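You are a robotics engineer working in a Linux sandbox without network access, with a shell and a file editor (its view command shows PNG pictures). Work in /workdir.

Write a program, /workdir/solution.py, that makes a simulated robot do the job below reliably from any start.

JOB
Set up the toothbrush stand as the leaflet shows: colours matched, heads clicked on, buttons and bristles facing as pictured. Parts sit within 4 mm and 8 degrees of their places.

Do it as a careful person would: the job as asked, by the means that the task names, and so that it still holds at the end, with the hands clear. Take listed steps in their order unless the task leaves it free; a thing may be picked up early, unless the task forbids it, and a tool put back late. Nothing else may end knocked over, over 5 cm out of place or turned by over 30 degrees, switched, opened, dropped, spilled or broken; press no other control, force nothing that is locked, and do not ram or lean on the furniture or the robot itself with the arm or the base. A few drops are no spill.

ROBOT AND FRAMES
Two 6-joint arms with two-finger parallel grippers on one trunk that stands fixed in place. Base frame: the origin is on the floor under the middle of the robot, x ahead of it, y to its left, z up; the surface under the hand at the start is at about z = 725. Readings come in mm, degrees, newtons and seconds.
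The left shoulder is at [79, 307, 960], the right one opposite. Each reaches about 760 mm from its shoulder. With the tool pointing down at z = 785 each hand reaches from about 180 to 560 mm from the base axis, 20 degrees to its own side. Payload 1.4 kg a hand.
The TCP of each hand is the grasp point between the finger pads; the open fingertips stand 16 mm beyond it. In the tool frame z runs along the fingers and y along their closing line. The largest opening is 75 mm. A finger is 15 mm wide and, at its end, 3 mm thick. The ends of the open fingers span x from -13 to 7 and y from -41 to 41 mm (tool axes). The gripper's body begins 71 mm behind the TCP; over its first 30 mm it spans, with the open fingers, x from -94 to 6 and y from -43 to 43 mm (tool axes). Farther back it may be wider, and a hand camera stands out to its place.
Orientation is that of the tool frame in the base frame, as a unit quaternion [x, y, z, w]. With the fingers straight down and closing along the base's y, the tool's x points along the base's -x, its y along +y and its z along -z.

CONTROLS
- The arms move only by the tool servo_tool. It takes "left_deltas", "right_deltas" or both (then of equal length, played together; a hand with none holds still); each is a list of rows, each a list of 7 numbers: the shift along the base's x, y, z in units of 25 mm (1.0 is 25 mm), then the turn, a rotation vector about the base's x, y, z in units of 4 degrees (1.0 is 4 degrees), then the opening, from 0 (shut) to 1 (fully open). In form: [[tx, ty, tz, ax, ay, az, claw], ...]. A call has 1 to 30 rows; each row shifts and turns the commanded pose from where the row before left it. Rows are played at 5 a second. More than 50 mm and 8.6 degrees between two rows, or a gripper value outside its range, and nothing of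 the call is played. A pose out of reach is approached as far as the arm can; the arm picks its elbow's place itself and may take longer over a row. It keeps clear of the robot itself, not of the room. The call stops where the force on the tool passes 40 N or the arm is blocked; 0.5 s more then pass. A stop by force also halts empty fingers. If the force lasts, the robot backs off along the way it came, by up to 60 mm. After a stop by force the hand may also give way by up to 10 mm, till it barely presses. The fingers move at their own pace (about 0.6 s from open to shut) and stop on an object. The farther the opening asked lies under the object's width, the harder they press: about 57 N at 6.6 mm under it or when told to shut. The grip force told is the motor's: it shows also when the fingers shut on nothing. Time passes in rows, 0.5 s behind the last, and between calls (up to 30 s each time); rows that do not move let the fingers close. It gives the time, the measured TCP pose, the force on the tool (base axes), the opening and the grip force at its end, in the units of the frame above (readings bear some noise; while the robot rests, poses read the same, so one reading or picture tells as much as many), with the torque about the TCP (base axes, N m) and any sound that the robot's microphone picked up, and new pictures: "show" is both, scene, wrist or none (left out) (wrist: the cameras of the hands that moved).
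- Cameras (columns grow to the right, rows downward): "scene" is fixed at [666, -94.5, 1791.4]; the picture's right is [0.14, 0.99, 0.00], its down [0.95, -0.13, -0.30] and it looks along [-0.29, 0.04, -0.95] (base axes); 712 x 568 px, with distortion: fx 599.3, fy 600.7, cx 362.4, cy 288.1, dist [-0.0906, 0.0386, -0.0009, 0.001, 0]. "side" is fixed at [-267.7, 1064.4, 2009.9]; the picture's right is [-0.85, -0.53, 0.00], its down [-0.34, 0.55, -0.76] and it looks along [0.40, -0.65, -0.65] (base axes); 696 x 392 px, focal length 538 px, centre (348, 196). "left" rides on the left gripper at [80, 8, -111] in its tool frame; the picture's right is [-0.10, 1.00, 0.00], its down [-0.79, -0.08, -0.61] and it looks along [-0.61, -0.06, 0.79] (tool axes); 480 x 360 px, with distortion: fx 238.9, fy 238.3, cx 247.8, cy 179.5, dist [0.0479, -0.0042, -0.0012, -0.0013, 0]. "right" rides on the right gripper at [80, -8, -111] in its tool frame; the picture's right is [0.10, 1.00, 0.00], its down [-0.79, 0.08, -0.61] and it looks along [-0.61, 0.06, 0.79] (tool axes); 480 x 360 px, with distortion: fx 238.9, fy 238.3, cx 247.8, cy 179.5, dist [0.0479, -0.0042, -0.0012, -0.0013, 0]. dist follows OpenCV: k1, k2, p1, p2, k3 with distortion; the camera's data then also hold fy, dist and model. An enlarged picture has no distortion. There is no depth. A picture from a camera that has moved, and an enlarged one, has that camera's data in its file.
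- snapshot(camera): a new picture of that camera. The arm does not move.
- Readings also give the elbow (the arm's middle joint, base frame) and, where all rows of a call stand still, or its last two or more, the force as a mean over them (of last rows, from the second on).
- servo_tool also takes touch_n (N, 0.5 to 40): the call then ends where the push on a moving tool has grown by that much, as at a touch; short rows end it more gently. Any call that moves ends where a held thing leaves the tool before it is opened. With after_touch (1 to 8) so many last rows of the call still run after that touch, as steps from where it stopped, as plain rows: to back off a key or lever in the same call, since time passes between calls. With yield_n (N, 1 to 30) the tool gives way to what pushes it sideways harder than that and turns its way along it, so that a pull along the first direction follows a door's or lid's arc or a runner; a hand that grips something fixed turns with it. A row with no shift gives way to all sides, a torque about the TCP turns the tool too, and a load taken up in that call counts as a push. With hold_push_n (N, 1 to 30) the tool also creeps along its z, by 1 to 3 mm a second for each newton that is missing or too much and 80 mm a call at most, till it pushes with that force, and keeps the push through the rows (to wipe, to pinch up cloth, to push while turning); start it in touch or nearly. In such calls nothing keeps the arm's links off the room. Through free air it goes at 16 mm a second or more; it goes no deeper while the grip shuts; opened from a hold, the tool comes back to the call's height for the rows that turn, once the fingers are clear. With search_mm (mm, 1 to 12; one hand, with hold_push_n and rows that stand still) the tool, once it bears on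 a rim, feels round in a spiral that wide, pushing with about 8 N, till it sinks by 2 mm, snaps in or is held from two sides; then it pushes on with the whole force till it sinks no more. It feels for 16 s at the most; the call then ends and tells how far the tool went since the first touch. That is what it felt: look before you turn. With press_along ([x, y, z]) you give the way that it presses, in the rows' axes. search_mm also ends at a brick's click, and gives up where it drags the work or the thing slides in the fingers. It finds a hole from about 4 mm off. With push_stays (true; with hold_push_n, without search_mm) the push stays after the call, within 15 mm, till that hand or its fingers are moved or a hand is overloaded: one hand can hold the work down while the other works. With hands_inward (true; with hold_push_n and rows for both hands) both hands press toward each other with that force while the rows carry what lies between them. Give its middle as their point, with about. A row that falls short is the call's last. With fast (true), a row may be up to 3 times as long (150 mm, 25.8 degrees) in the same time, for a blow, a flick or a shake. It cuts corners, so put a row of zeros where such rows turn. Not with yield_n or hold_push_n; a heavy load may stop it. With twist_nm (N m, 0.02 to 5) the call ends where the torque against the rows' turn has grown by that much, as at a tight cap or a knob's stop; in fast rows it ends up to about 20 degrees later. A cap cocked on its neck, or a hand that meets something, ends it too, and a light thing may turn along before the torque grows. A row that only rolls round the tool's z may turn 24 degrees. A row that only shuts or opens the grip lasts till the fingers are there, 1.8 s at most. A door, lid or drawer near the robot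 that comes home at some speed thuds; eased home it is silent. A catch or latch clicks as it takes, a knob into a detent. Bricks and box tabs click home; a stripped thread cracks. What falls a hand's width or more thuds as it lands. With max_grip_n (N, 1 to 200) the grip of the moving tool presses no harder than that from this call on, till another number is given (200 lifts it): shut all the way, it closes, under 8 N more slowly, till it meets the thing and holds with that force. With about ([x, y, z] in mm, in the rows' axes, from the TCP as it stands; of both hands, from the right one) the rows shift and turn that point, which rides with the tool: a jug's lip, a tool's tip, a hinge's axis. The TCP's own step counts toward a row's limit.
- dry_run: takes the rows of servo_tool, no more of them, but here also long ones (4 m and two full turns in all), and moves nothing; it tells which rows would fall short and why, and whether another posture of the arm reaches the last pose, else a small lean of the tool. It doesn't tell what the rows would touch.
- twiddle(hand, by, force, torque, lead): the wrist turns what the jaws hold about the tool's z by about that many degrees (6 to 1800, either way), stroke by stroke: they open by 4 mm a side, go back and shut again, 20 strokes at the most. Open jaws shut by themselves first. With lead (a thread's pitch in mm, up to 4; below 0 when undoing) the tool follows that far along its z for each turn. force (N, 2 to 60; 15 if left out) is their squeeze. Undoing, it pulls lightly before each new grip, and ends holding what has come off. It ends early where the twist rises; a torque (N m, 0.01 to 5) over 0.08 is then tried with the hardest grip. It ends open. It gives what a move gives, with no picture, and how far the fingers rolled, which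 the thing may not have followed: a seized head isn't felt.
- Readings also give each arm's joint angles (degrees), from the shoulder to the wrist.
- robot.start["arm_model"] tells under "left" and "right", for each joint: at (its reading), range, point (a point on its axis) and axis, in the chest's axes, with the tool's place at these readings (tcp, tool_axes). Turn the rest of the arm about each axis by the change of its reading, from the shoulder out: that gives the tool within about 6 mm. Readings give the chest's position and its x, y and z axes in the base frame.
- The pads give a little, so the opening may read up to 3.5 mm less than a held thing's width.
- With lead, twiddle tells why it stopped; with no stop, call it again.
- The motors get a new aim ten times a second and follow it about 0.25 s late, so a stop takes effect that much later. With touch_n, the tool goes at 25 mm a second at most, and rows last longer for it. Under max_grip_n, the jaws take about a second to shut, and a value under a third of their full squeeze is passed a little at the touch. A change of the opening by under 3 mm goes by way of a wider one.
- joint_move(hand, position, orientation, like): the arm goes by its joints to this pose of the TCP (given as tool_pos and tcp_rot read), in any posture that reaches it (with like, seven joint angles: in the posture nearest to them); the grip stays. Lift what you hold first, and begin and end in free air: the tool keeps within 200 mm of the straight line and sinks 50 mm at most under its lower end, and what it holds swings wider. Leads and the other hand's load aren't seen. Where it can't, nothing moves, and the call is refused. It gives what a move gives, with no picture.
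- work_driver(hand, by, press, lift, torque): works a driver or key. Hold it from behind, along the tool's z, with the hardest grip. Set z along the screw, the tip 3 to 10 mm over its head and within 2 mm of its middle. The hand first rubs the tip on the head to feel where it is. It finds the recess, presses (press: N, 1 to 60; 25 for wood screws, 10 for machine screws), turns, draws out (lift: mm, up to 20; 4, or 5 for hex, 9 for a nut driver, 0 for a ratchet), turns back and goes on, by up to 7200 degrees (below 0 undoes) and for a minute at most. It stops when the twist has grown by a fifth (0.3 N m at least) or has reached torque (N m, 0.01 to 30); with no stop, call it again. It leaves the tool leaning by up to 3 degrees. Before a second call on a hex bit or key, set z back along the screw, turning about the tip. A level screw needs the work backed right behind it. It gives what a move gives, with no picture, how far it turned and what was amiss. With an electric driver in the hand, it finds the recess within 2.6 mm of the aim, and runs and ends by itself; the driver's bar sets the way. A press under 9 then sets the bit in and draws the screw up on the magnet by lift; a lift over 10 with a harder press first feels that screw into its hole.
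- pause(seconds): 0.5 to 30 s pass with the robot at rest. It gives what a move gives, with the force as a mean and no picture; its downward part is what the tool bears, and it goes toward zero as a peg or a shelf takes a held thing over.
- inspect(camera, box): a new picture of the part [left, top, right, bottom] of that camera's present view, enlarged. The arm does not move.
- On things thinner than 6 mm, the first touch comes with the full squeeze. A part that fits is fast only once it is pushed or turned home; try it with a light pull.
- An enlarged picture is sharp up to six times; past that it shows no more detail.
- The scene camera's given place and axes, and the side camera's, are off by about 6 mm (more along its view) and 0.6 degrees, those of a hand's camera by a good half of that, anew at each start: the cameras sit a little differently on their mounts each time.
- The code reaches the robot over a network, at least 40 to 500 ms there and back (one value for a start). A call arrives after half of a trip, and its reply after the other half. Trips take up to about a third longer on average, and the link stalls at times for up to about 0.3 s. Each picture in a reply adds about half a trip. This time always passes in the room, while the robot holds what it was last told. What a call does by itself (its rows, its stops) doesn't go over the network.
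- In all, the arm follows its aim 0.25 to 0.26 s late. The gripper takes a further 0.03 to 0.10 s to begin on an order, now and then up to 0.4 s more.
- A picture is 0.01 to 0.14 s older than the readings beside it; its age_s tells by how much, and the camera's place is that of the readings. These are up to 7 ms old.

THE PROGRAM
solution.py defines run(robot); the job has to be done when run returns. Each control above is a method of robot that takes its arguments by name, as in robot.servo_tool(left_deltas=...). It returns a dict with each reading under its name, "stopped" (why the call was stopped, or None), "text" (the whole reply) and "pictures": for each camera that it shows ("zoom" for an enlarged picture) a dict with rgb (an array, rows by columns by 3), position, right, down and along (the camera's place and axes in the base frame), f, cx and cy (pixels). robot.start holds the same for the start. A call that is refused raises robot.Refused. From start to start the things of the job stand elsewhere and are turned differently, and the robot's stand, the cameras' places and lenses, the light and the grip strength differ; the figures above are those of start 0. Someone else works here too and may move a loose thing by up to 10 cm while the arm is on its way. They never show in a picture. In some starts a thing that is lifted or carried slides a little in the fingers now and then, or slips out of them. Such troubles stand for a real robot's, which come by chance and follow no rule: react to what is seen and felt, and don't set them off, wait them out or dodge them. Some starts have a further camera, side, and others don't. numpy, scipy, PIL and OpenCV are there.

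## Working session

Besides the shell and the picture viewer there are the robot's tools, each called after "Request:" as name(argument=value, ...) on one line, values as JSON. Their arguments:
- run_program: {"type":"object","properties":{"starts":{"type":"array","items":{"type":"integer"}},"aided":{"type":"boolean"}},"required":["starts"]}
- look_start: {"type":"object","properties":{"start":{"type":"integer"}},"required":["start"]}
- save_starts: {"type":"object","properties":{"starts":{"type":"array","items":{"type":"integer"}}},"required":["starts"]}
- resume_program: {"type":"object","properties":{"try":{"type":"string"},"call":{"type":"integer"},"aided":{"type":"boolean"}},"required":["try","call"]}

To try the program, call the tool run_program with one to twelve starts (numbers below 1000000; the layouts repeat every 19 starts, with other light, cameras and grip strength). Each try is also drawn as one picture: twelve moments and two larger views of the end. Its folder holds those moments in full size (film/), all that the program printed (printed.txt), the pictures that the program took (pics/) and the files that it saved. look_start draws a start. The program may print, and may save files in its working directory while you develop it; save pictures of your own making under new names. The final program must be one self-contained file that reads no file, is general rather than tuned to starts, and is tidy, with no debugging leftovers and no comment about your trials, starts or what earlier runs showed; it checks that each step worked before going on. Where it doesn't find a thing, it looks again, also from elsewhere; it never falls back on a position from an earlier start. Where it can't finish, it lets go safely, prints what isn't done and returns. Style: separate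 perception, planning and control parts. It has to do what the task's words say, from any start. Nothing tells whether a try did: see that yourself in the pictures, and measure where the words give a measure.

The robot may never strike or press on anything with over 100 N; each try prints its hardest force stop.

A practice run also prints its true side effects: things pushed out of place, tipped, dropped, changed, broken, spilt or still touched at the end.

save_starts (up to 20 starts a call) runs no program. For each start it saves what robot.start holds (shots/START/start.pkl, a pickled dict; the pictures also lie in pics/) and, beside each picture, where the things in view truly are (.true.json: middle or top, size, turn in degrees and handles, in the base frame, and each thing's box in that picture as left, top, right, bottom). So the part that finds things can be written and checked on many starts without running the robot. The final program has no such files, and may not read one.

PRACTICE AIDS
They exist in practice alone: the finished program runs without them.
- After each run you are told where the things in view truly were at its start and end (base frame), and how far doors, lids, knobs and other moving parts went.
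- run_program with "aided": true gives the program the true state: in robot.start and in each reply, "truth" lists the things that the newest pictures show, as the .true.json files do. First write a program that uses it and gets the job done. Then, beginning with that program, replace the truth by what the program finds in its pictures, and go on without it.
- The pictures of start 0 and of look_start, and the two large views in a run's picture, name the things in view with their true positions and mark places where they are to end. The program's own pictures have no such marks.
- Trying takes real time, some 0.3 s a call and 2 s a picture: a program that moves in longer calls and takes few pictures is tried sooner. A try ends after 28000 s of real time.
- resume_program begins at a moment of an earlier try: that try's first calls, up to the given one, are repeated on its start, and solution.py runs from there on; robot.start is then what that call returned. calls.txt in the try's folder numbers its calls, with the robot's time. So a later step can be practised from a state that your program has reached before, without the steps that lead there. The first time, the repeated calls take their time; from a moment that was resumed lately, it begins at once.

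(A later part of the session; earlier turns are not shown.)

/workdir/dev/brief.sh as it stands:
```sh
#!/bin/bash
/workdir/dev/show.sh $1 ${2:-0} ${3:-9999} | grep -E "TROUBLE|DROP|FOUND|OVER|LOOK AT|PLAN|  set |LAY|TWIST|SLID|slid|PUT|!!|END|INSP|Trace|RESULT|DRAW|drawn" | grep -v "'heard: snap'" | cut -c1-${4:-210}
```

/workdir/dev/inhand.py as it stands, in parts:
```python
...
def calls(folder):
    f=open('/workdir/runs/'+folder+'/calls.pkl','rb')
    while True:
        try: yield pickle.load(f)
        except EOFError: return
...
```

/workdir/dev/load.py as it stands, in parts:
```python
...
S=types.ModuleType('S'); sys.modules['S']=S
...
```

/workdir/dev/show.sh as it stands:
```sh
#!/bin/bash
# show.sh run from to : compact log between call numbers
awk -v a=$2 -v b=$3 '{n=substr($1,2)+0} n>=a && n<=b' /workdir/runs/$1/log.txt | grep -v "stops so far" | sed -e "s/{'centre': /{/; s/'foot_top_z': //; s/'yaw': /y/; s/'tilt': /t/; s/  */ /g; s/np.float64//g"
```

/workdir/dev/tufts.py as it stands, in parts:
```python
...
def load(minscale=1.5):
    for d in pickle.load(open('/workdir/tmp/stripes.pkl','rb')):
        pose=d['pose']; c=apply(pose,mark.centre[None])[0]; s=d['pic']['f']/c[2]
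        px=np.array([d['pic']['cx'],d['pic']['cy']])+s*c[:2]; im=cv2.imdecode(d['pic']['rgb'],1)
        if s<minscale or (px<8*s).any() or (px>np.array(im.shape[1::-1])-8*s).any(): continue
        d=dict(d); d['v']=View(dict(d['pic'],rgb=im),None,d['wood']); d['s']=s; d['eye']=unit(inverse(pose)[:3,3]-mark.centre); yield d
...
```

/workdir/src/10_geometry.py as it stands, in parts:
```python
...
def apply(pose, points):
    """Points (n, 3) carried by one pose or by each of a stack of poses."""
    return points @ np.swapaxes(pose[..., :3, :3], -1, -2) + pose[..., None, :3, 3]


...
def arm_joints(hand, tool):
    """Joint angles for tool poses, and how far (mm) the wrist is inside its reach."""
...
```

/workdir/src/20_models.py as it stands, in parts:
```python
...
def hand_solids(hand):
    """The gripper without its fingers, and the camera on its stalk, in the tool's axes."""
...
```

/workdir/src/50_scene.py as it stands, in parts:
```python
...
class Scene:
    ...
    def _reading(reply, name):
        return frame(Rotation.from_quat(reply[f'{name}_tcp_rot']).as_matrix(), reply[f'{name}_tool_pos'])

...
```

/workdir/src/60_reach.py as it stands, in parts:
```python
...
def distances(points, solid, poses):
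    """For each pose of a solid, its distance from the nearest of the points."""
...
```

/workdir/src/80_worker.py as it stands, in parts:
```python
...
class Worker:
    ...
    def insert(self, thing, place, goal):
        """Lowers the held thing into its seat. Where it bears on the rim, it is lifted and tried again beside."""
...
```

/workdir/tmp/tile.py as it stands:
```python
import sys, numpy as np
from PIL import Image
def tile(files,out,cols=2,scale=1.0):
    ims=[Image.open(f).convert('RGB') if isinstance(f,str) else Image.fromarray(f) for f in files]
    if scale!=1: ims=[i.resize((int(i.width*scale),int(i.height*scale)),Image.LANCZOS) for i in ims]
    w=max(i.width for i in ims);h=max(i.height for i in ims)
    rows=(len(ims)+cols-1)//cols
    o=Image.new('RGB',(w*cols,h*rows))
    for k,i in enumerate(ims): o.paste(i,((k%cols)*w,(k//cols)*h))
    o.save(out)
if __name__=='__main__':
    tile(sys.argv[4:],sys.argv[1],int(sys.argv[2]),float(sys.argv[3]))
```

```bash
cd /workdir; dev/brief.sh 018_start108 0 9999 190 | grep -v "LOOK AT"
```

```text
[0 0s] DROPS {'purple handle': 0.6095099304745368, 'first head': 0.6505837897647198, 'second head': 0.889738698228651, 'beaker': 0.8205119435493033}
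[12 22s] SLIDES job 38.9 [581. 133. 123.] [(array([334., 42., -96.]), (10.8), ['beaker', 'green ring'])] 7s
[12 22s] PLAN beaker 3.3 left hd-19 t20 at[399. 168. 774.] 6s 
[29 87s] DROPPED beaker at [565. 276. 809.]
[29 87s] TROUBLE in approach : injected drop of beaker
[31 89s] SLIDES job 56.5 [582. 132. 123.] [(array([ 359., 7., -104.]), (26.9), ['green ring'])] 9s
[31 89s] PLAN green ring 6.2 right hd49 t20 at[350. 14. 744.] 10s 
[60 166s] PUT green ring rel [1.2 0.7 0. ] rot [-0. 0. -0.8] sd [2.1 2.2 0.2] 4.2 {[331.0, -278.0, 729.0], y35.0, t0, [725.0, 733.0]}
[60 166s] SLIDE left hd140 t10 at[48. -0. 40.] [ 359. 7. -104.]
[82 210s] slid to [ 363. 12. -106.] {[365.0, 4.0, 755.0], y-107.0, t0, [725.0, 785.0]}
[86 219s] FOUND beaker [587. 283. 751.] lean93 y111 {[589.0, 274.0, 752.0], y-69.0, t92, [718.0, 785.0]}
[86 219s] PLAN green handle 0.0 left hd-16 t20 at[335. 277. 840.] 2s 
[113 267s] PUT green handle rel [-0.2 0. -0.8] rot [-0.1 0. -0.2] sd [0.2 0.3 0.5] 0.9 {[398.0, 117.0, 811.0], y-107.0, t0, [737.0, 885.0]}
[114 267s] PLAN orange handle 0.1 left hd-6 t20 at[371. 403. 839.] 3s 
[143 339s] PUT orange handle rel [-0.1 0.4 -0.6] rot [-0.5 -0.1 0.2] sd [0.2 0.3 0.5] 0.9 {[383.0, 63.0, 811.0], y-107.0, t0, [737.0, 885.0]}
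[144 339s] PLAN purple handle 0.1 left hd-16 t20 at[352. 340. 840.] 3s 
[157 388s] !! ['heard: thud']
[157 388s] DROPPED purple handle at [356. 127. 841.]
[157 388s] TROUBLE in approach : injected drop of purple handle
[163 399s] FOUND purple handle [282. 190. 736.] lean92 y76 {[287.0, 183.0, 736.0], y76.0, t92, [715.0, 757.0]}
[163 399s] PLAN purple handle 21.0 left hd-15 t11 at[292. 187. 744.] 24s [281. 190. 736.] lean91 y76
[179 452s] LAY -2.4 hd-10 t11 at[477. 223. 746.] 2s
[192 504s] PUT purple handle rel [-4.4 -0.2 0.1] rot [ -0.5 0.2 -11.8] sd [0.7 0.7 1.2] 1.6 {[468.0, 214.0, 736.0], y82.0, t92, [715.0, 757.0]}
[193 504s] PLAN purple handle 3.5 left hd-11 t42 at[433. 228. 743.] 1s [464. 222. 736.] lean92 y81
[233 587s] PUT purple handle rel [-0. -0. 0.3] rot [ 0.1 -0.4 0. ] sd [0.3 0.2 0.6] 4.8 {[367.0, 12.0, 811.0], y-114.0, t0, [737.0, 885.0]}
[234 587s] TWIST purple handle 0.0 right by 6.4 hd58 t20 at[365. 18. 847.] {[367.0, 12.0, 811.0], y-114.0, t0, [737.0, 885.0]}
[253 636s] PUT purple handle rel [0.2 0.5 0.1] rot [ 0.3 -0.8 -0.9] sd [0.4 0.2 0.5] 4.6 {[367.0, 11.0, 811.0], y-109.0, t0, [737.0, 885.0]}
[257 652s] PLAN green ring 1.5 right hd9 t30 at[ 328. -273. 743.] 1s 
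[261 670s] !! ["right hand out of reach, approached as far as the arm can: row 10 (row 10: the arm would meet the robot's body; short by 4.0 mm and 0.0 degrees)"]
[263 670s] TROUBLE in align : the work has shifted
[265 674s] PLAN green ring 1.4 right hd8 t30 at[ 328. -273. 743.] 1s 
[267 681s] !! ["right hand out of reach, approached as far as the arm can: row 15 (row 15: the arm would meet the robot's body; short by 8.0 mm and 0.0 degrees)"]
[269 681s] TROUBLE in align : the work has shifted
[271 684s] PLAN green ring 1.4 right hd8 t30 at[ 328. -273. 743.] 1s 
[305 750s] PUT green ring rel [-0. -0.1 -0.3] rot [-0.1 -0.1 -0.1] sd [0.2 0.3 0.3] 5.0 {[398.0, 117.0, 863.0], y74.0, t0, [859.0, 867.0]}
[306 750s] PLAN orange ring 2.6 right hd20 t50 at[687. -90. 741.] 0s 
[348 827s] PUT orange ring rel [-0. -0. -0.4] rot [-0.1 -0.1 0.4] sd [0.4 0.2 0.2] 8.8 {[384.0, 64.0, 863.0], y-137.0, t0, [859.0, 867.0]}
[349 827s] PLAN purple ring 1.4 right hd-31 t20 at[ 416. -189. 752.] 1s 
[386 891s] PUT purple ring rel [-0.2 -0.1 -0.3] rot [-0.1 0.1 0.2] sd [0.3 0.2 0.4] 5.0 {[368.0, 11.0, 863.0], y131.0, t0, [859.0, 867.0]}
[387 891s] PLAN first head 1.0 left hd-24 t30 at[ 488. -106. 758.] 1s 
[412 947s] !! ['heard: thud, thud']
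[412 947s] DROPPED first head at [482. -20. 986.]
[412 947s] TROUBLE in approach : injected drop of first head
[433 962s] OVER first head [481. -18. 760.] lean0 y0 LOST {[355.0, 50.0, 746.0], y-114.0, t93, [733.0, 758.0]}
[468 1036s] OVER first head [481. -18. 760.] lean0 y0 LOST {[355.0, 50.0, 746.0], y-114.0, t93, [733.0, 758.0]}
[472 1078s] TROUBLE in find : the first head is not to be found
[477 1094s] OVER first head [353. 56. 743.] lean90 y-12 unfaced {[355.0, 50.0, 746.0], y-114.0, t93, [733.0, 758.0]}
[482 1113s] FOUND first head [350. 56. 746.] lean92 y170 unfaced {[355.0, 50.0, 746.0], y-114.0, t93, [733.0, 758.0]}
[482 1113s] PLAN first head 23.2 right hd156 t-28 at[323. 68. 758.] 1s [350. 56. 746.] lean92 y170 unfaced
[499 1156s] LAY 0.0 hd-70 t-28 at[475. 16. 744.] 8s
[513 1217s] PUT first head rel [-6.3 -2.5 -0.4] rot [ -1.1 2.3 -64.5] sd [1.3 1. 0.8] 11.6 {[460.0, 35.0, 732.0], y20.0, t91, [721.0, 743.0]}
[514 1217s] PLAN first head 8.7 left hd-72 t30 at[465. 29. 744.] 1s [460. 43. 732.] lean90 y19
[563 1326s] PUT first head rel [ 0.1 -0.1 -0.2] rot [-0.3 -0.4 0.3] sd [0.3 0.2 0.5] 3.4 {[396.0, 119.0, 903.0], y-135.0, t0, [867.0, 938.0]}
[569 1357s] TWIST first head 0.3 left by 28.7 hd-45 t20 at[393. 125. 892.] {[396.0, 119.0, 903.0], y-135.0, t0, [867.0, 938.0]}
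[588 1398s] PUT first head rel [ 0.4 -0.1 -0. ] rot [-0.5 -0.3 0.1] sd [0.2 0.3 0.4] 1.8 {[395.0, 116.0, 903.0], y-106.0, t0, [867.0, 938.0]}
[589 1398s] PLAN second head 1.2 right hd-3 t30 at[ 484. -156. 758.] 1s 
[605 1445s] !! ['heard: thud']
[606 1447s] DROPPED second head at [430. 0. 948.]
[606 1447s] TROUBLE in approach : injected drop of second head
[627 1460s] OVER second head [432. 1. 760.] lean0 y0 LOST {[550.0, -102.0, 732.0], y-122.0, t91, [724.0, 739.0]}
[663 1534s] OVER second head [432. 1. 760.] lean0 y0 LOST {[550.0, -102.0, 732.0], y-122.0, t91, [724.0, 739.0]}
[672 1598s] FOUND second head [543. -93. 727.] lean88 y151 unfaced {[550.0, -102.0, 732.0], y-122.0, t91, [724.0, 739.0]}
[672 1598s] PLAN second head 23.0 right hd58 t21 at[553. -82. 744.] 9s [544. -96. 731.] lean91 y148 unfaced
[719 1706s] PUT second head rel [ 0.1 -0.8 -0.1] rot [-0.1 0.1 0.9] sd [0.3 0.2 0.4] 9.6 {[379.0, 62.0, 903.0], y-62.0, t0, [867.0, 938.0]}
[741 1747s] OVER orange ring [379. 70. 863.] lean0 y23 LOST {[382.0, 63.0, 863.0], y-136.0, t0, [859.0, 867.0]}
[770 1786s] OVER orange ring [378. 71. 864.] lean0 y23 LOST {[382.0, 63.0, 863.0], y-136.0, t0, [859.0, 867.0]}
[770 1786s] TROUBLE in find : the orange ring is not to be found
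[775 1826s] TWIST second head 0.5 left by -44.8 hd8 t10 at[378. 70. 892.] {[379.0, 62.0, 903.0], y-62.0, t0, [867.0, 938.0]}
[795 1875s] PUT second head rel [-0.2 -0.2 -0.6] rot [-0.2 -0.2 0.4] sd [0.2 0.3 0.5] 2.4 {[379.0, 65.0, 903.0], y-107.0, t1, [867.0, 939.0]}
[796 1875s] PLAN third head 0.8 right hd-6 t20 at[ 482. -206. 758.] 1s 
[830 1952s] PUT third head rel [ 0.1 -0.1 -0.4] rot [-0.3 0. 0.6] sd [0.2 0.3 0.4] 1.9 {[365.0, 12.0, 903.0], y-107.0, t0, [867.0, 938.0]}
[831 1952s] PLAN dispenser 0.3 left hd-8 t0 at[504. 424. 785.] 3s 
[847 2007s] !! stopped in row 30 (left hand): the held thing left the tool; the commanded pose is now the measured one ['heard: thud', 'stopped in row 30 (left hand): the held thing left the
[847 2007s] TROUBLE in approach : stopped in row 30 (left hand): the held thing left the tool; the commanded pose is now the measured one
[853 2026s] FOUND dispenser [460. 55. 745.] lean84 y-132 {[463.0, 47.0, 744.0], y-129.0, t84, [720.0, 769.0]}
[853 2026s] PLAN dispenser 8.5 left hd-40 t14 at[436. 79. 751.] 13s [460. 55. 745.] lean84 y-132
[884 2124s] PUT dispenser rel [ 0.2 -1. 0.1] rot [ 0.1 0.2 -0.9] sd [0.7 0.6 0.2] 3.0 {[468.0, 216.0, 783.0], y19.0, t0, [725.0, 841.0]}
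[885 2124s] PLAN dispenser 0.2 left hd-10 t-0 at[465. 224. 785.] 5s 
[920 2204s] PUT dispenser rel [0.4 0.2 0.7] rot [ 0.2 -0.3 -1. ] sd [0.2 0.2 0.5] 2.7 {[352.0, -42.0, 795.0], y-27.0, t0, [737.0, 853.0]}
[921 2204s] PLAN beaker 20.1 left hd21 t48 at[574. 279. 752.] 1s [586. 283. 751.] lean92 y111
[937 2254s] LAY 0.1 hd-120 t45 at[472. 11. 752.] 4s
[950 2290s] PUT beaker rel [ 3.9 -1.9 0.9] rot [-1.4 0.7 -0.2] sd [0.8 0.3 0.9] 1.3 {[471.0, -12.0, 752.0], y151.0, t92, [715.0, 788.0]}
[951 2290s] PLAN beaker 2.6 right hd61 t42 at[451. -33. 751.] 5s [468. -4. 752.] lean92 y-30
[952 2307s] Traceback (most recent call last):
[952 2307s] END cpu 1127
```

```bash
cd /workdir; cat src/60_reach.py; grep -h "robot's body" runs/01[5-8]*/log.txt | wc -l; grep -l "robot's body" runs/0*/log.txt
```

```text
# =====================================================================
# Planning, part 1: clearances, grasps and ways through the air.
# =====================================================================

FAR = 25.0                                  # clearances are not told apart beyond this
ROOM = 18.0                                 # with less clearance the hand only moves straight and slowly
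GRACE = 2.2                                 # mm and degrees by which margins may shrink once a part is in the hand
STRAIGHT_ELBOW = np.arctan2(FOREARM[1], FOREARM[0]) / DEG - 90
HEADINGS, TILTS = np.arange(0, 360, 10), np.arange(-90, 91, 10)
BACK_OFF = 45.0
LEVERS = np.array([9, 8, 6, 4, 3, 2])        # about how many mm the hand moves for a degree of each joint
OPEN, SHUT = 75.0, 0.0
# For each kind: width, opening for the approach, place of the axis along the pads, heights of the fingertips.
GRIPS = {'handle': (27, 41, 0, (54, 72, 92)), 'dispenser': (28, 42, 0, (44, 62, 82)),
         'beaker': (50, 66, 0, (32, 46, 58)), 'head': (13.6, 28, 11, (7.5,)), 'ring': (18, 32, 15, (1.8,)),
         'stand': (37.4, 52, 10, (STAND_FLOOR + 5, STAND_FLOOR + 11))}


def distances(points, solid, poses):
    """For each pose of a solid, its distance from the nearest of the points."""
    result, reach = np.full(len(poses), FAR), solid.radius + FAR
    if len(poses):
        centres = apply(poses, solid.centre[None])[:, 0]
        points = points[((points > centres.min(0) - reach) & (points < centres.max(0) + reach)).all(1)]
        for first in range(0, len(poses), 400):
            rows, columns = np.nonzero(cdist(centres[first:first + 400], points) < reach)
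            rows += first
            local = np.einsum('ni,nij->nj', points[columns] - poses[rows, :3, 3], poses[rows, :3, :3])
            np.minimum.at(result, rows, (local @ solid.bounds[:, :3].T + solid.bounds[:, 3]).max(1))
    return result


def cloud_of(placed):
    return np.vstack([np.zeros((0, 3))] + [apply(pose, solid.cloud) for solid, pose in placed])


def clearance(points, placed, floor=TABLE_Z):
    """How far solids at stacks of poses stay from the points and the floor. Fingertips may come 3 mm closer."""
    return np.min([np.minimum(distances(points, solid, poses), apply(poses, solid.points)[..., 2].min(1) - floor)
                   + 3 * (solid.colour == 'dark' and solid.traced) for solid, poses in placed], axis=0)


def strain(joints, grace=0.0):
    """Cost of a posture: it grows toward the joints' ends and the straight elbow, and is inf too near them."""
    low = np.maximum(JOINT_LOW, np.where(np.arange(6) == 2, STRAIGHT_ELBOW + 8, -180))
    room = np.minimum(joints - low, JOINT_HIGH - joints).min(-1) + grace
    cost = np.square(np.maximum(1 - room / 20, 0)) + np.square(joints[..., 4:] / (90, 150)).sum(-1)
    return np.where(room > 3, cost, np.inf)


def crowding(gaps):
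    return np.where(gaps > 4, 2 * np.square(np.maximum(1 - gaps / 16, 0)), np.inf)


def all_round(tools):
    """Tool poses in a thing's frame, turned about its axis through the headings."""
    return turn('z', HEADINGS)[:, None, None] @ tools


def tilted_grasps(kind, tilts):
    """Tool poses in a thing's frame, by tilt and height, with the thing's axis between the pads."""
    _, _, along, heights = GRIPS[kind]
    across = (1 + 3.6 * np.clip(tilts / 25, -1, 1)) * along / 15
    poses = turn('y', 180 - tilts) @ shift(-across, 0, -along)
    lowest = apply(poses, FINGERTIP)[..., 2].min(1)
    return shift(z=np.array(heights) - lowest[:, None]) @ poses[:, None]


@functools.cache
def grasps(kind):
    return all_round(tilted_grasps(kind, TILTS))


def lying_grasps(thing):
    """Tool poses in a fallen part's frame that come from above and keep the fingertips off what it lies on."""
    tilts, rolls = np.reshape(np.meshgrid(np.r_[-150:-20:10, 30:160:10], (-20, -10, 0, 10, 20)), (2, -1))
    pose, (_, opening, along, _) = thing.pose, GRIPS[thing.kind]
    headings = turn('z', np.arctan2(-pose[2, 1], -pose[2, 0]) / DEG + rolls + np.where(tilts < 0, 180, 0))
    tools = headings[:, None] @ tilted_grasps(thing.kind, tilts)
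    inward = (headings[:, :3, 0] * np.sign(tilts)[:, None])[:, None]
    tips = apply(tools, np.vstack([(FINGERTIP + (0, opening / 2, 0)) * (1, side, 1) for side in (-1, 1)]))
    floor = max(TABLE_Z, apply(pose, thing.solids[0].points)[:, 2].min())
    back = ((floor + 2 - pose[2, 3] - tips @ pose[2, :3]).max(-1) / -(inward @ pose[2, :3])).clip(-along / 3, None)
    past_axis = (tips * inward[:, :, None]).sum(-1).max(-1) - back
    return (frame(position=-back[..., None] * inward) @ tools)[past_axis > 3.5][None]


def retreats(tools, rise=None):
    """The poses along which the open hand comes and goes; with rise, also those of the lift."""
    poses = [tools @ shift(z=-back) for back in (0, BACK_OFF / 2, BACK_OFF)]
    return poses + ([] if rise is None else [shift(z=rise) @ tools])


def hand_gaps(points, tools, opening):
    """How far the open hand stays from the points while it comes and goes."""
    return np.min([clearance(points, [(solid, poses) for solid in hand_solids('left')[:3]]
                             + placed_fingers(poses, opening), -np.inf) for poses in retreats(tools)], axis=0)


def own_costs(kind, faced, tools):
    """Cost of grasps all round a thing: the hand must clear it, and the fingers its button or bristles."""
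    width, opening, *_ = GRIPS[kind]
    solids = Thing(kind, COLOURS[0] if kind in ('handle', 'ring') else None).solids
    body = cloud_of([(solid, np.eye(4)) for solid in (solids[:-1] if kind in FRONTS else solids)])
    gaps = hand_gaps(body, tools[0].reshape(-1, 4, 4), opening + 2).reshape(tools.shape[1:3])
    costs = np.where(gaps > 3, 0, np.inf) + np.zeros(tools.shape[:3])
    if kind in FRONTS:
        least = {'handle': 0.5, 'head': -2.6}[kind]
        gaps = np.min([distances(solids[-1].cloud, *item) for item in
                       placed_fingers(tools.reshape(-1, 4, 4), width - 2)], axis=0).reshape(costs.shape)
        gaps = gaps if faced else gaps.min(0)
        costs += np.where(gaps > least, 0.3 * np.maximum(1 - (gaps - least) / 3, 0), np.inf)
    tilts = np.arctan2(-tools[..., 2, 0], -tools[..., 2, 2]) / DEG
    return costs + (1.0 if kind in ('head', 'ring') else 0.5) * np.minimum(np.square((tilts - 18) / 28), 4)


@functools.cache
def grasp_costs(kind, faced):
    return own_costs(kind, faced, grasps(kind))


def reach_costs(hand, tools, rise):
    """What it takes to reach grasps at these tool poses, to come and go and to lift, if nothing is in the way."""
    return np.maximum(*(strain(hand.joints_for(poses)) for poses in (tools, shift(z=rise) @ tools)))


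class Space:
    """The room in which one arm moves: the things and the other arm, but for the given ones."""

    def __init__(self, scene, name, *but):
        self.hand = scene.hands[name]
        self.grace = GRACE if self.hand.held else 0.0
        self.points = cloud_of([item for node in (*scene.known(), scene.hands[OTHER[name]])
                                if not any(node.rides_on(left_out) for left_out in (self.hand, *but))
                                for item in node.placed()] + [(BEAM, np.eye(4))])
        self.foot = ARM_FOOT.cloud + ARM_BASE[name]

    def gaps(self, joints, opening, load=None):
        placed = self.hand.placed(joints, opening)
        tools = placed[len(ARM_SOLIDS)][1]
        carried = [(solid, tools @ load.local) for solid in load.solids] if load else []
        return np.minimum(clearance(self.points, placed + carried), distances(self.foot, self.hand.solids[-1], tools))

    def costs(self, tools, opening, rise, costs):
        """Adds to the costs of grasps at these tool poses what it takes to reach them, come, go and lift."""
        costs, shape = np.array(costs, float).ravel(), np.shape(costs)
        joints = [self.hand.joints_for(poses) for poses in retreats(tools.reshape(-1, 4, 4), rise)]
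        costs += np.max([strain(each, self.grace) for each in joints], axis=0)
        gaps = np.full(len(costs), FAR)
        for each in joints:
            alive = np.isfinite(costs) & (gaps > 4)
            if alive.any():
                gaps[alive] = np.minimum(gaps[alive], self.gaps(each[alive], opening) + self.grace)
        return (costs + crowding(gaps)).reshape(shape)

    def _steps(self, corners):
        """Joint angles along straight lines between corners, close enough together to be checked."""
        pieces = [corners[:1]]
        for a, b in zip(corners, corners[1:]):
            count = int(np.abs(b - a) @ LEVERS / 14) + 1
            pieces.append(np.linspace(a, b, count + 1)[1:])
        return np.vstack(pieces)

    def _routes(self, ends):
        """Routes between two postures by corners above and behind them, the shortest first."""
        random, rises, corners = np.random.default_rng(0), np.array([25, 50, 80, 120, 170, 230]), []
        for joints, tool in zip(ends, self.hand.frames_at(ends)[-1]):
            inward = unit((ARM_BASE[self.hand.name] - tool[:3, 3]) * (1, 1, 0))
            poses = np.vstack([frame(position=rises[:, None] * (UP + pull * inward)) @ tool for pull in (0, 0.7)]
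                              + [tool @ shift(z=-rises[:4])])
            every = np.vstack([self.hand.joints_for(poses), joints + rises[1:, None] * (0, -0.12, 0, 0.04, 0, 0)])
            corners.append(np.vstack([joints, every[np.isfinite(strain(every))]]))
        routes = [np.array([ends[0], a, b, ends[1]]) for a in corners[0] for b in corners[1]]
        for _ in range(300):
            a, b = (each[random.integers(len(each))] for each in corners)
            middle = (a + b) / 2 + random.normal((0, -12, 0, 0, 0, 0), (12, 15, 15, 20, 15, 15))
            if np.isfinite(strain(middle)):
                routes.append(np.array([ends[0], a, middle, b, ends[1]]))
        return sorted(routes, key=lambda route: norm(np.diff(route, axis=0) * LEVERS).sum() + 60 * len(route))

    def _lead(self, joints, opening):
        """Short steps from a posture straight out to where there is room, coming no nearer to anything."""
        tool, leads = self.hand.frames_at(joints)[-1], []
        for direction in (-tool[:3, 2], unit(UP - tool[:3, 2]), UP):
            steps = self.hand.joints_for(moved(tool, np.arange(8, 121, 8)[:, None] * direction))
            steps = np.vstack([joints, steps[np.minimum.accumulate(np.isfinite(strain(steps)))]])
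            gaps = self.gaps(steps, opening, self.hand.held)
            clear = (np.minimum.accumulate(gaps) > gaps[0] - 1.5) & (gaps > ROOM)
            leads += [steps[:clear.argmax() + 1]] if clear.any() else []
        return min(leads, key=len, default=joints[None])

    def _crossing(self, ends, opening):
        """Steps between two postures that keep a margin, except where these do not; longer ones where there is room."""
        places, least = self.hand.frames_at(ends)[-1][:, :3, 3], self.gaps(ends, opening, self.hand.held)
        routes = self._routes(ends)
        for margin, slope, tries in ((FAR - 1, 0.25, 120), (12, 0.15, len(routes))):
            for route in routes[:tries]:
                steps = self._steps(route)
                apart = cdist(self.hand.frames_at(steps)[-1][:, :3, 3], places)
                need = np.minimum(margin, (least - np.clip(least / 5, 1, 3) + slope * apart).min(1))
                if len(steps) > 8 and (self.gaps(steps[2::6], opening, self.hand.held) < need[2::6]).any():
                    continue
                gaps = self.gaps(steps, opening, self.hand.held)
                if (gaps >= need).all():
                    roomy = (ndimage.minimum_filter1d(gaps, 7) > FAR - 1) & (apart[:, 1] > 0)
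                    return steps[~roomy | (np.arange(len(steps)) % 3 == 0)]
        return None

    def way(self, goal, opening):
        """Joint angles, a row apart, along a short and clear way to the goal."""
        start = self.hand.joints
        direct = np.linspace(start, goal, int(np.abs(goal - start) @ LEVERS / 10) + 2)
        if len(direct) < 10 and (gaps := self.gaps(direct, opening, self.hand.held)).min() > gaps[[0, -1]].min() - 0.5:
            return direct
        out, back = self._lead(start, opening), self._lead(goal, opening)[::-1]
        crossing = self._crossing(np.array([out[-1], back[0]]), opening)
        return None if crossing is None else np.vstack([out[1:], crossing, back[1:]])


def viewpoint(scene, name, points, shown, ranges, wish):
    """Cost and joint angles for a hand's camera to see points on the shown things, from a distance within the ranges.
    wish gives the cost of each direction from the points to the camera."""
    hand, mount, random = scene.hands[name], scene.cameras[name].local, np.random.default_rng(scene.count)
    azimuth, slope, distance = random.uniform((-180, 12, ranges[0]), (180, 90, ranges[1]), (6000, 3)).T
    sight = tool_pose((0, 0, 0), azimuth, 90 - slope)[:, :3, 2]
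    tools = tool_pose((0, 0, 0), azimuth + random.normal(0, 18, 6000), 90 - slope - 38 + random.normal(0, 14, 6000))
    tools[:, :3, 3] = points.mean(0) - distance[:, None] * sight - tools[:, :3, :3] @ mount[:3, 3]
    joints = hand.joints_for(tools)
    costs = strain(joints) + wish(-sight) + distance / 300 + np.nan_to_num(norm((joints - hand.joints) * LEVERS)) / 1500
    order, best = np.argsort(costs)[:min(500, np.isfinite(costs).sum())], (np.inf, None)
    if not len(order):
        return best
    placed = scene.solids(hand, *shown)
    for index in order[Space(scene, name).gaps(joints[order], OPEN) > FAR - 1][:60]:
        if costs[index] < best[0]:
            share = scene.clear_share(name, tools[index] @ mount, points, placed + hand.placed(joints[index], OPEN)[2:])
            if share > 0.25:
                best = min(best, (costs[index] + 4 * (1 - share), joints[index]), key=lambda option: option[0])
    return best


6
runs/013_start21/log.txt
runs/013_start30/log.txt
runs/017_start101/log.txt
runs/018_start108/log.txt
runs/018_start110/log.txt
```

```bash
cd /workdir; cat src/40_vision.py
```

```text
# =====================================================================
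# Perception, part 2: colours in a picture, and outlines matched to it.
# =====================================================================

# Colours as (log red/green, log blue/green, log brightness) against the table's wood: mean, deviation.
PALETTE = {
    'wood': ((0.005, -0.005, -0.06), (0.03, 0.04, 0.2)),
    'green': ((-0.52, -0.08, -0.6), (0.12, 0.08, 0.33)),
    'orange': ((0.34, -0.31, -0.55), (0.08, 0.11, 0.33)),
    'purple': ((0.09, 0.63, -0.6), (0.06, 0.11, 0.33)),
    'yellow': ((0.0, -0.41, -0.2), (0.04, 0.08, 0.28)),
    'teal': ((-0.59, 0.35, -0.26), (0.1, 0.045, 0.22)),
    'blue': ((-0.5, 0.55, -0.8), (0.13, 0.08, 0.42)),
    'white': ((-0.12, 0.19, 0.05), (0.035, 0.045, 0.27)),
    'sky': ((-0.275, 0.3, 0.02), (0.03, 0.03, 0.17)),
    'slate': ((-0.16, 0.26, -0.62), (0.028, 0.04, 0.22)),
    'black': ((-0.1, 0.18, -1.25), (0.04, 0.06, 0.33)),
}
# Mixtures of those, and which one stands for a solid's colour when it may lie in the shade.
MIXTURES = {'dark': ('slate', 'black'), 'grey': ('white', 'slate', 'black'), 'bristle': ('blue', 'white'),
            'tufts': ('blue', 'white', 'slate', 'black'), 'tube': ('teal', 'white', 'slate')}
SHADED = {'slate': 'dark', 'white': 'grey', 'bristle': 'tufts'}


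def colour_features(rgb):
    logs = np.log(np.asarray(rgb, np.float32) + 6)
    red, green, blue = logs[..., 0], logs[..., 1], logs[..., 2]
    return np.stack([red - green, blue - green, (red + green + blue) / 3], -1)


def wood_colour(pictures):
    """The commonest warm colour in the pictures: the table, which serves as the white balance."""
    features = np.vstack([colour_features(picture['rgb'][::4, ::4]).reshape(-1, 3) for picture in pictures])
    warm = features[(features[:, 0] - features[:, 1] > 0.24) & (features[:, 2] > 4.0)]
    if not len(warm):
        return None
    colour = np.median(warm, 0)
    for _ in range(5):
        colour = np.median(warm[np.argsort(norm((warm - colour) * (1, 1, 0.1)))[:len(warm) // 2 + 1]], 0)
    return colour


def picture_pose(picture):
    axes = np.column_stack([picture['right'], picture['down'], picture['along']])
    return frame(Rotation.from_matrix(axes).as_matrix(), picture['position'])


def sample(image, pixels):
    """Bilinear samples of an image at an array (..., 2) of pixels."""
    flat = pixels.reshape(-1, 2).astype(np.float32)
    rows = np.resize(flat, (len(flat) // 1024 + 1, 1024, 2))
    values = cv2.remap(image, rows, None, cv2.INTER_LINEAR, borderMode=cv2.BORDER_REPLICATE)
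    return values.reshape(-1, *image.shape[2:])[:len(flat)].reshape(pixels.shape[:-1] + image.shape[2:])


class View:
    """A picture without distortion, with each pixel's share in each colour."""

    def __init__(self, picture, camera, wood):
        self.camera, self.focal = camera, float(picture['f'])
        self.centre = np.array([picture['cx'], picture['cy']]) - 0.5
        self.rgb = picture['rgb'].astype(np.float32)
        self.size = np.array(self.rgb.shape[1::-1])
        valid = np.ones(self.rgb.shape[:2], np.float32)
        if picture.get('dist') is not None:
            lens, ideal = (np.array([[self.focal, 0, self.centre[0]], [0, fy, self.centre[1]], [0, 0, 1]])
                           for fy in (picture['fy'], self.focal))
            maps = cv2.initUndistortRectifyMap(lens, np.array(picture['dist'], float), None, ideal,
                                               tuple(map(int, self.size)), cv2.CV_32FC1)
            self.rgb = cv2.remap(self.rgb, *maps, cv2.INTER_CUBIC, borderMode=cv2.BORDER_REPLICATE).clip(0, 255)
            valid = cv2.remap(valid, *maps, cv2.INTER_NEAREST)
        self.inland = cv2.erode(valid, np.ones((9, 9), np.uint8), borderValue=0)
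        self.features = colour_features(cv2.GaussianBlur(self.rgb, (0, 0), 0.7)) - wood.astype(np.float32)
        likelihood = {name: (1 + np.square((self.features - np.float32(mean)) / np.float32(deviation)).sum(-1) / 8)
                      ** -5.5 / np.float32(np.prod(deviation)) for name, (mean, deviation) in PALETTE.items()}
        total = sum(likelihood.values()) + 0.5
        self.share = {name: value / total for name, value in likelihood.items()}
        self.share.update({name: sum(self.share[part] for part in parts) for name, parts in MIXTURES.items()})

    def project(self, points):
        return self.centre + self.focal * points[..., :2] / np.maximum(points[..., 2:], 1)

    def rays(self, pixels):
        flat = (pixels - self.centre) / self.focal
        return unit(np.concatenate([flat, np.ones(flat.shape[:-1] + (1,))], -1))

    def contains(self, pixels):
        return sample(self.inland, pixels.clip(-1, 2000)) > 0.5

    def silhouette(self, solid, pose):
        """The outline of a solid as a convex polygon; None if it reaches behind the camera."""
        seen = apply(pose, solid.points)
        return cv2.convexHull(self.project(seen).astype(np.float32)) if seen[:, 2].min() > 10 else None

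    def mask(self, placed):
        """The pixels that these solids cover."""
        image = np.zeros(self.rgb.shape[:2], np.uint8)
        for solid, pose in placed:
            if (polygon := self.silhouette(solid, pose)) is not None:
                cv2.fillConvexPoly(image, polygon.round().astype(np.int32), 1)
        return image

    def blobs(self, colour, hidden):
        """The largest patches of one colour, as convex polygons."""
        image = ((self.share[colour] > 0.5) & (hidden == 0) & (self.inland > 0)).astype(np.uint8)
        contours = cv2.findContours(image, cv2.RETR_LIST, cv2.CHAIN_APPROX_SIMPLE)[0]
        hulls = [cv2.convexHull(contour).astype(np.float32) for contour in contours
                 if cv2.contourArea(contour, oriented=True) < -8]
        return sorted(hulls, key=cv2.contourArea)[::-1][:30]

    def overlaps(self, solid, poses, blob):
        """How well the solid, at each of the poses, covers a blob: their shared area over their joint one."""
        area, fits = cv2.contourArea(blob), np.zeros(len(poses))
        for index, pose in enumerate(poses):
            polygon = self.silhouette(solid, pose)
            if polygon is None or (index == 0 and not 0.15 < area / cv2.contourArea(polygon) < 3):
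                break
            shared = cv2.intersectConvexConvex(polygon, blob)[0]
            fits[index] = shared / (cv2.contourArea(polygon) + area - shared)
        return fits

    def stems(self, poses):
        """For heads at these poses: how much paler it is along their stems than beside them."""
        stems = apply(poses, np.outer(np.arange(4, 56, 4), UP))
        aside = 11 * unit(np.cross(stems, poses[:, None, :3, 2]))
        inside, left, right = (sample(self.share['grey'], self.project(stems + side * aside)) for side in (0, -1, 1))
        return (inside - (left + right) / 2).mean(1)

    def motion(self, pose, points):
        """How the pixels of a thing's points move with its twist: (n, 2, 6)."""
        seen = apply(pose, points)
        lens = np.zeros((len(points), 2, 3))
        lens[:, 0, 0] = lens[:, 1, 1] = 1
        lens[:, :, 2] = -seen[:, :2] / seen[:, 2:]
        linear = lens * (self.focal / seen[:, 2])[:, None, None] @ pose[:3, :3]
        return np.concatenate([linear, np.cross(points[:, None], linear)], -1)


def first_hits(rays, placed):
    """For rays from the camera: depth and index of the nearest of (solid, pose in the camera's frame)."""
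    depth, index = np.full(len(rays), np.inf), np.full(len(rays), -1)
    for number, (solid, pose) in enumerate(placed):
        entry = solid.entry(-pose[:3, 3] @ pose[:3, :3], rays @ pose[:3, :3])
        nearer = entry < depth
        depth[nearer], index[nearer] = entry[nearer], number
    return depth, index


class Outline:
    """Points on the visible outline of a thing, with outward normals and the colour inside."""

    def __init__(self, view, solids, pose, others):
        placed = [(solid, pose) for solid in solids] + others
        pieces = [piece for number, solid in enumerate(solids)
                  if solid.traced and (piece := self._trace(view, solid, pose, number)) is not None]
        if not pieces:
            self.points = np.zeros((0, 3))
            return
        points, normals, owner, inset, pitch = (np.concatenate(column) for column in zip(*pieces))
        seen = apply(pose, points)
        pixels, step = view.project(seen), normals * inset[:, None]
        depth, hit = first_hits(view.rays(np.vstack([pixels - step, pixels + step])), placed)
        inner, outer = np.split(hit, 2)
        colours = np.array([solid.colour for solid, _ in placed] + ['nothing'])
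        covered = (outer >= len(solids)) & (depth[len(points):] < norm(seen) - 4)
        inside, outside = colours[owner], colours[outer]
        keep = (inner == owner) & (outside != inside) & ~covered
        keep &= ~(np.isin(inside, list(SHADED)) & np.isin(outside, ('dark', 'bristle')))
        keep &= ~((inside == 'bristle') & np.isin(outside, list(SHADED)))
        self.points, self.normals, self.inset, self.pitch = points[keep], normals[keep], inset[keep], pitch[keep]
        self.owner, self.rough = owner[keep], np.where(inside[keep] == 'bristle', 0.35, 0.08)
        self.colours = np.array([own if beside in SHADED else SHADED.get(own, own)
                                 for own, beside in zip(inside[keep], outside[keep])])

    @staticmethod
    def _trace(view, solid, pose, number):
        seen = apply(pose, solid.points)
        if seen[:, 2].min() < 10:
            return None
        pixels = view.project(seen)
        order = cv2.convexHull(pixels.astype(np.float32), returnPoints=False).ravel()
        corners, ends = pixels[order], np.roll(order, -1)
        sides = pixels[ends] - corners
        lengths = norm(sides)
        thickness = 2 * cv2.contourArea(corners.astype(np.float32)) / lengths.sum()
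        spacing = np.clip(min(lengths.sum(), 1500) / 120, 2, None)
        along = np.arange(spacing / 2, lengths.sum(), spacing)
        side = np.searchsorted(np.cumsum(lengths), along)
        part = (along - (np.cumsum(lengths) - lengths)[side]) / lengths[side]
        first, last = order[side], ends[side]
        part = part * seen[first, 2] / (part * seen[first, 2] + (1 - part) * seen[last, 2])
        points = solid.points[first] + part[:, None] * (solid.points[last] - solid.points[first])
        normals = unit(sides[side]) @ [[0, -1], [1, 0]]
        seen = apply(pose, points)
        keep = view.contains(view.project(seen))
        if thickness < 1.2 or not keep.any():
            return None
        count = keep.sum()
        return (points[keep], normals[keep], np.full(count, number),
                np.full(count, np.clip(0.5 * thickness, 1.3, 3.0)), spacing * seen[keep, 2] / view.focal)

    def __len__(self):
        return len(self.points)

    def shares(self, view, pixels):
        """Each point's own colour's share at pixels (n, ..., 2)."""
        values = np.zeros(pixels.shape[:-1], np.float32)
        for colour in set(self.colours):
            chosen = self.colours == colour
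            values[chosen] = sample(view.share[colour], pixels[chosen])
        return values

    def sides(self, view, pixels, least=0.0):
        """The share of its own colour just inside and just outside each point, at pixels (n, k, 2)."""
        step = (self.normals * np.maximum(self.inset, least)[:, None])[:, None]
        return self.shares(view, pixels - step), self.shares(view, pixels + step)

    def edges(self, view, pixels, reach):
        """The best edge near each pixel along its normal: offset and quality from 0 to 1."""
        offsets = np.arange(-2 * reach - 3, 2 * reach + 3.1, 0.5)
        line = pixels[:, None] + offsets[:, None] * self.normals[:, None]
        across = (self.normals @ [[0, 1], [-1, 0]])[:, None]
        profile = sum(sample(view.rgb, line + side * across) for side in (-0.8, 0, 0.8)) / 3
        slope = 2 * ndimage.gaussian_filter1d(profile, 1.5, axis=1, order=1)
        strength = np.sqrt(np.square(slope).sum(-1) - 0.6 * np.square(slope.sum(-1)) / 3)
        before, middle, after = strength[:, :-2], strength[:, 1:-1], strength[:, 2:]
        inside, outside = self.sides(view, line[:, 1:-1])
        quality = ((middle > before) & (middle >= after)) * middle ** 2 / (middle ** 2 + 6) \
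            * np.sqrt((inside * (1 - 0.95 * outside)).clip(0, 1))
        best = (quality * np.sqrt(middle) * np.exp(-0.5 * (offsets[1:-1] / reach) ** 2)).argmax(1)
        at = np.arange(len(best)), best
        fine = 0.25 * (before[at] - after[at]) / np.minimum(before[at] - 2 * middle[at] + after[at], -1e-6)
        return offsets[1:-1][best] + fine.clip(-0.25, 0.25), quality[at]


class Match:
    """A thing's outline fitted to a view, starting from its expected pose in the camera's frame.

    twist is the correction to that pose, information what the view tells of it, support the share of the
    visible outline that was found, length how many more mm of it were found than missed, and filled the
    share that has the thing's colour inside."""

    def __init__(self, view, solids, pose, doubt, others):
        self.twist, self.information, self.support, self.count = np.zeros(6), np.zeros((6, 6)), 0.0, 0
        self.pull, self.surprise, self.filled, self.length, self.found = np.zeros(6), 0.0, 0.0, 0.0, np.zeros(0, bool)
        outline = Outline(view, solids, pose, others)
        if len(outline) < 8:
            return
        prior = np.linalg.inv(doubt + np.diag(spread(0.02, 0.02, 0.01, 0.01) ** 2))
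        slide, blur = self._slide(view, outline, pose, doubt)
        for round_, reach in enumerate((np.clip(blur, 2.5, 12), np.clip(blur / 2, 2, 6), 2.0, 1.5)):
            now = pose @ from_twist(self.twist)
            if round_ in (1, 3):
                outline = Outline(view, solids, now, others)
                if len(outline) < 8:
                    self.count = 0
                    return
            self._fit(view, outline, now, prior, slide if round_ == 0 else np.zeros(2), reach)
        self.outline, self.surprise = outline, self.twist @ prior @ self.twist
        self.certain = self.count >= 60 or (blur < 2 and norm(slide) < 4)

    def blurred(self, deviation):
        """Information and pull with the model's own error taken into account."""
        share = np.linalg.inv(np.eye(6) + self.information * deviation ** 2)
        return share @ self.information, share @ self.pull

    @staticmethod
    def _slide(view, outline, pose, doubt):
        """The shift of the whole outline that fits best, and how much it may still be out of shape."""
        motion = view.motion(pose, outline.points)
        common = motion.mean(0)
        scatter = common @ doubt @ common.T + np.eye(2)
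        rest = np.einsum('ni,nij->nj', outline.normals, motion - common)
        blur = 1.5 * np.sqrt(np.percentile(np.einsum('ni,ij,nj->n', rest, doubt, rest), 80))
        pixels = view.project(apply(pose, outline.points))
        slide, span = np.zeros(2), np.minimum(3.5 * np.sqrt(np.diag(scatter)), 150)
        while True:
            step = max(1.0, span.max() / 16)
            slides = slide + np.stack(np.meshgrid(*[np.arange(-(s // step), s // step + 1) * step for s in span]),
                                      -1).reshape(-1, 2)
            inside, outside = outline.sides(view, pixels[:, None] + slides, 0.7 * max(step, blur))
            score = (inside - outside).mean(0)
            score -= 0.008 * np.einsum('ni,ij,nj->n', slides, np.linalg.inv(scatter), slides)
            slide = slides[score.argmax()]
            if step <= 1.5:
                return slide, blur
            span = np.full(2, 1.5 * step)

    def _fit(self, view, outline, now, prior, slide, reach):
        seen = apply(now, outline.points)
        offsets, quality = outline.edges(view, view.project(seen) + slide, reach)
        rows = np.einsum('ni,nij->nj', outline.normals, view.motion(now, outline.points))
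        wanted = offsets + outline.normals @ slide + rows @ self.twist
        rows = np.c_[rows, np.ones(len(rows))]                  # the last unknown: how far all edges swell
        noise = np.hypot(0.3, outline.rough * view.focal / seen[:, 2])
        weight = quality * np.minimum(outline.pitch / 8, 1) / noise ** 2
        prior = np.pad(prior, (0, 1))
        prior[6, 6] = 1 / (0.3 ** 2 + (0.12 * view.focal / seen[:, 2].mean()) ** 2)
        miss = offsets
        for scale in np.geomspace(2 * reach, max(reach / 2, 0.7), 6):
            trust = weight / (1 + (miss / np.maximum(scale, 1.5 * noise)) ** 2) ** 2
            normal, pull = rows.T * trust @ rows, rows.T * trust @ wanted
            solution = np.linalg.solve(normal + prior, pull)
            miss = wanted - rows @ solution
        swell = normal[:6, 6] / (normal[6, 6] + prior[6, 6])
        self.twist = solution[:6]
        self.information, self.pull = normal[:6, :6] - np.outer(swell, normal[6, :6]), pull[:6] - swell * pull[6]
        self.found = (quality > 0.25) & (np.abs(miss) < np.maximum(1.2, 3 * noise))
        inside, outside = outline.sides(view, view.project(seen)[:, None])
        expected = self.found | (np.minimum(inside, outside)[:, 0] < 0.5)
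        self.count, self.filled = expected.sum(), inside.mean()
        self.support, self.length = self.found.sum() / max(self.count, 1), outline.pitch @ (2 * self.found - expected)


class Tufts:
    """Tells which way a head faces, by matching drawings of its blue tufts with a view."""

    CELL, SIZE, MARGIN = 0.25, 128, 16          # mm for each cell of a drawing, its cells, and those it may shift
    SOLIDS = tuft_solids() + head_solids()[1:3]
    YAWS = np.r_[-180:-24:12, -24:24:3, 24:180:12]

    def __init__(self, view, pose):
        """pose is where the head is expected, in the camera's frame."""
        disc = apply(pose, DISC_Z * UP[None])[0]
        self.view, self.scale = view, view.focal / disc[2]
        self.step = self.CELL * self.scale
        self.origin = view.project(disc) - self.step * self.SIZE / 2
        drawings = [self._draw(pose @ turn('z', yaw)) for yaw in self.YAWS]
        cells = np.arange(-self.MARGIN, self.SIZE + self.MARGIN)
        features = sample(view.features, self.origin + self.step * np.stack(np.meshgrid(cells, cells), -1))
        blue = cv2.GaussianBlur((2 * (features[..., 1] - features[..., 0]) - 0.9).clip(0, 1), (0, 0), 1)
        blue *= ndimage.maximum_filter(np.pad(np.max(drawings, 0) > 0.2, self.MARGIN), self.MARGIN)
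        likeness = np.array([cv2.matchTemplate(blue, drawing, cv2.TM_CCORR_NORMED) for drawing in drawings])
        slides = np.square(self.CELL * np.arange(-self.MARGIN, self.MARGIN + 1) / 1.5) / 2
        scores = (200 * likeness - slides - slides[:, None]).max((1, 2))
        best, widths = scores.argmax(), np.gradient(self.YAWS)
        weights = np.exp(scores - scores[best]) * widths
        self.likeness = likeness[best].max()
        self.yaw = self.YAWS[best] + np.average(wrap(self.YAWS - self.YAWS[best]), weights=weights)
        eye = unit(inverse(pose @ turn('z', self.yaw))[:3, 3] - DISC_Z * UP)
        aslant = 10 * (eye[0] ** 2 + max(eye[1], 0))
        self.deviation = norm([np.sqrt(np.average(wrap(self.YAWS - self.yaw) ** 2, weights=weights)), widths[best] / 4, aslant])

    def _draw(self, pose):
        image = np.zeros((2 * self.SIZE, 2 * self.SIZE), np.float32)
        eye = inverse(pose)[:3, 3]
        tufts = sorted(self.SOLIDS[:-2], key=lambda solid: -norm(solid.centre - eye))
        for solid in tufts + self.SOLIDS[-2:] * int(eye[1] > -4.2):
            corners = 16 * (2 * (self.view.silhouette(solid, pose) - self.origin) / self.step + 0.5)
            cv2.fillConvexPoly(image, corners.round().astype(np.int32), float(solid.colour == 'blue'), shift=4)
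        image = cv2.resize(image, (self.SIZE, self.SIZE), interpolation=cv2.INTER_AREA)
        return cv2.GaussianBlur(image, (0, 0), np.hypot(1, 1 / self.step))
```

```bash
cd /workdir; cat dev/load.py dev/ed.py; cat > tmp/body.py <<'E'
import sys; sys.path.insert(0,'/workdir/dev')
from load import *
for run in ['013_start21','013_start30','017_start101','018_start108','018_start110']:
    f=open(f'runs/{run}/calls.pkl','rb'); n=-1
    while True:
        try: name,k,r=pickle.load(f)
        except EOFError: break
        n+=1
        if "robot's body" in r.get('text',''):
            l=[x for x in r['text'].split('\n') if 'body' in x][0]
            h='left' if l.startswith('left') else 'right'
            P=S.Scene._reading(r,h); j=arm_joints(h,P)[0]
            cam=S.hand_solids(h)[-1]
            pts=apply(P,cam.points)
            print(run,n,l[-70:]); print('   tool',P[:3,3].round(),'joints',j.round(),'cam',apply(P,np.array([[80,8 if h=='left' else -8,-111.]]))[0].round(),'beam gap',S.distances(S.BEAM.cloud,cam,P[None]).round(1),'foot',S.distances(S.ARM_FOOT.cloud+ARM_BASE[h],cam,P[None]).round(1), 'pts x',pts[:,0].min().round(),'z',pts[:,2].min().round(),pts[:,2].max().round())
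E
python3 tmp/body.py
```

```text
import os; os.environ['OMP_NUM_THREADS']=os.environ['OPENBLAS_NUM_THREADS']='1'
import glob,sys,types,os
sys.path.insert(0,'/workdir/tmp')
def source(): return ''.join(open(f).read() for f in sorted(glob.glob('/workdir/src/*.py')))
S=types.ModuleType('S'); sys.modules['S']=S
for f in sorted(glob.glob('/workdir/src/*.py')): exec(compile(open(f).read(),f,'exec'),S.__dict__)
globals().update({k:v for k,v in S.__dict__.items() if not k.startswith('__')})
import pickle,json
from PIL import Image
from tile import tile
np.set_printoptions(precision=2,suppress=True,linewidth=200)
def overlay(view,items,k=2):
    "items: (match,pose)"
    im=cv2.resize(view.rgb.astype('u1'),None,fx=k,fy=k,interpolation=cv2.INTER_CUBIC)
    for m,pose in items:
        if not m.count: continue
        px=view.project(apply(pose,m.outline.points))
        for p,f in zip(px,m.found):
            cv2.circle(im,tuple(int(v) for v in ((p+.5)*k-.5)*16),12,(0,255,255) if f else (255,0,0),-1,cv2.LINE_AA,4)
    return im
SHOW=dict(wood=(200,160,110),green=(0,200,0),orange=(255,100,0),purple=(160,0,220),yellow=(255,255,0),teal=(0,160,160),blue=(0,0,255),white=(255,255,255),sky=(130,200,255),slate=(80,80,120),black=(20,20,20))
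def classes(v): return (sum(v.share[c][...,None]*np.float32(k) for c,k in SHOW.items())+(1-sum(v.share[c] for c in SHOW))[...,None]*np.float32((255,0,130))).astype('u1')
def sub(path, old, new):
    s=open(path).read(); assert s.count(old)==1,(path,old,s.count(old))
    open(path,'w').write(s.replace(old,new))
def between(path, start, end, new):
    s=open(path).read(); a=s.index(start); b=s.index(end,a) if end else len(s)
    open(path,'w').write(s[:a]+new+s[b:])
013_start21 212  the arm would meet the robot's body; short by 6.0 mm and 1.0 degrees)
   tool [261. 206. 902.] joints [-26. -32.  59.  29.   3.  -7.] cam [143. 256. 949.] beam gap [25.] foot [-2.4] pts x 115.0 z 935.0 969.0
013_start21 263 the arm would meet the robot's body; short by 10.0 mm and 2.0 degrees)
   tool [260. 238. 927.] joints [-19. -33.  52.  41.   5. -11.] cam [137. 261. 983.] beam gap [25.] foot [-7.3] pts x 111.0 z 968.0 1003.0
013_start30 311  the arm would meet the robot's body; short by 5.0 mm and 1.0 degrees)
   tool [189.  98. 852.] joints [-68. -17.  64.  16.  26. -44.] cam [ 68. 149. 892.] beam gap [13.3] foot [25.] pts x 41.0 z 877.0 911.0
017_start101 266  the arm would meet the robot's body; short by 6.0 mm and 1.0 degrees)
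   tool [ 242. -345.  905.] joints [-15. -24.  50.  47.   3.  -7.] cam [ 132. -340.  986.] beam gap [25.] foot [-10.5] pts x 105.0 z 972.0 1009.0
017_start101 269  the arm would meet the robot's body; short by 7.0 mm and 5.0 degrees)
   tool [ 242. -344.  904.] joints [-15. -24.  50.  46.   3.  -7.] cam [ 132. -339.  986.] beam gap [25.] foot [-10.] pts x 105.0 z 971.0 1009.0
017_start101 271  the arm would meet the robot's body; short by 7.0 mm and 7.0 degrees)
   tool [ 242. -344.  904.] joints [-15. -24.  50.  46.   3.  -7.] cam [ 132. -339.  986.] beam gap [25.] foot [-10.] pts x 105.0 z 971.0 1009.0
018_start108 261  the arm would meet the robot's body; short by 4.0 mm and 0.0 degrees)
   tool [ 309. -279.  798.] joints [ 2. -1. 64. -0.  4. -2.] cam [ 189. -303.  860.] beam gap [8.7] foot [25.] pts x 162.0 z 845.0 882.0
018_start108 267  the arm would meet the robot's body; short by 8.0 mm and 0.0 degrees)
   tool [ 309. -281.  798.] joints [ 2. -1. 65. -1.  5. -2.] cam [ 188. -304.  859.] beam gap [8.1] foot [25.] pts x 162.0 z 844.0 881.0
018_start110 172  the arm would meet the robot's body; short by 3.0 mm and 0.0 degrees)
   tool [ 270. -256.  783.] joints [  9.   1.  65.   6.  11. -28.] cam [ 186. -334.  858.] beam gap [6.2] foot [25.] pts x 158.0 z 843.0 881.0
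```

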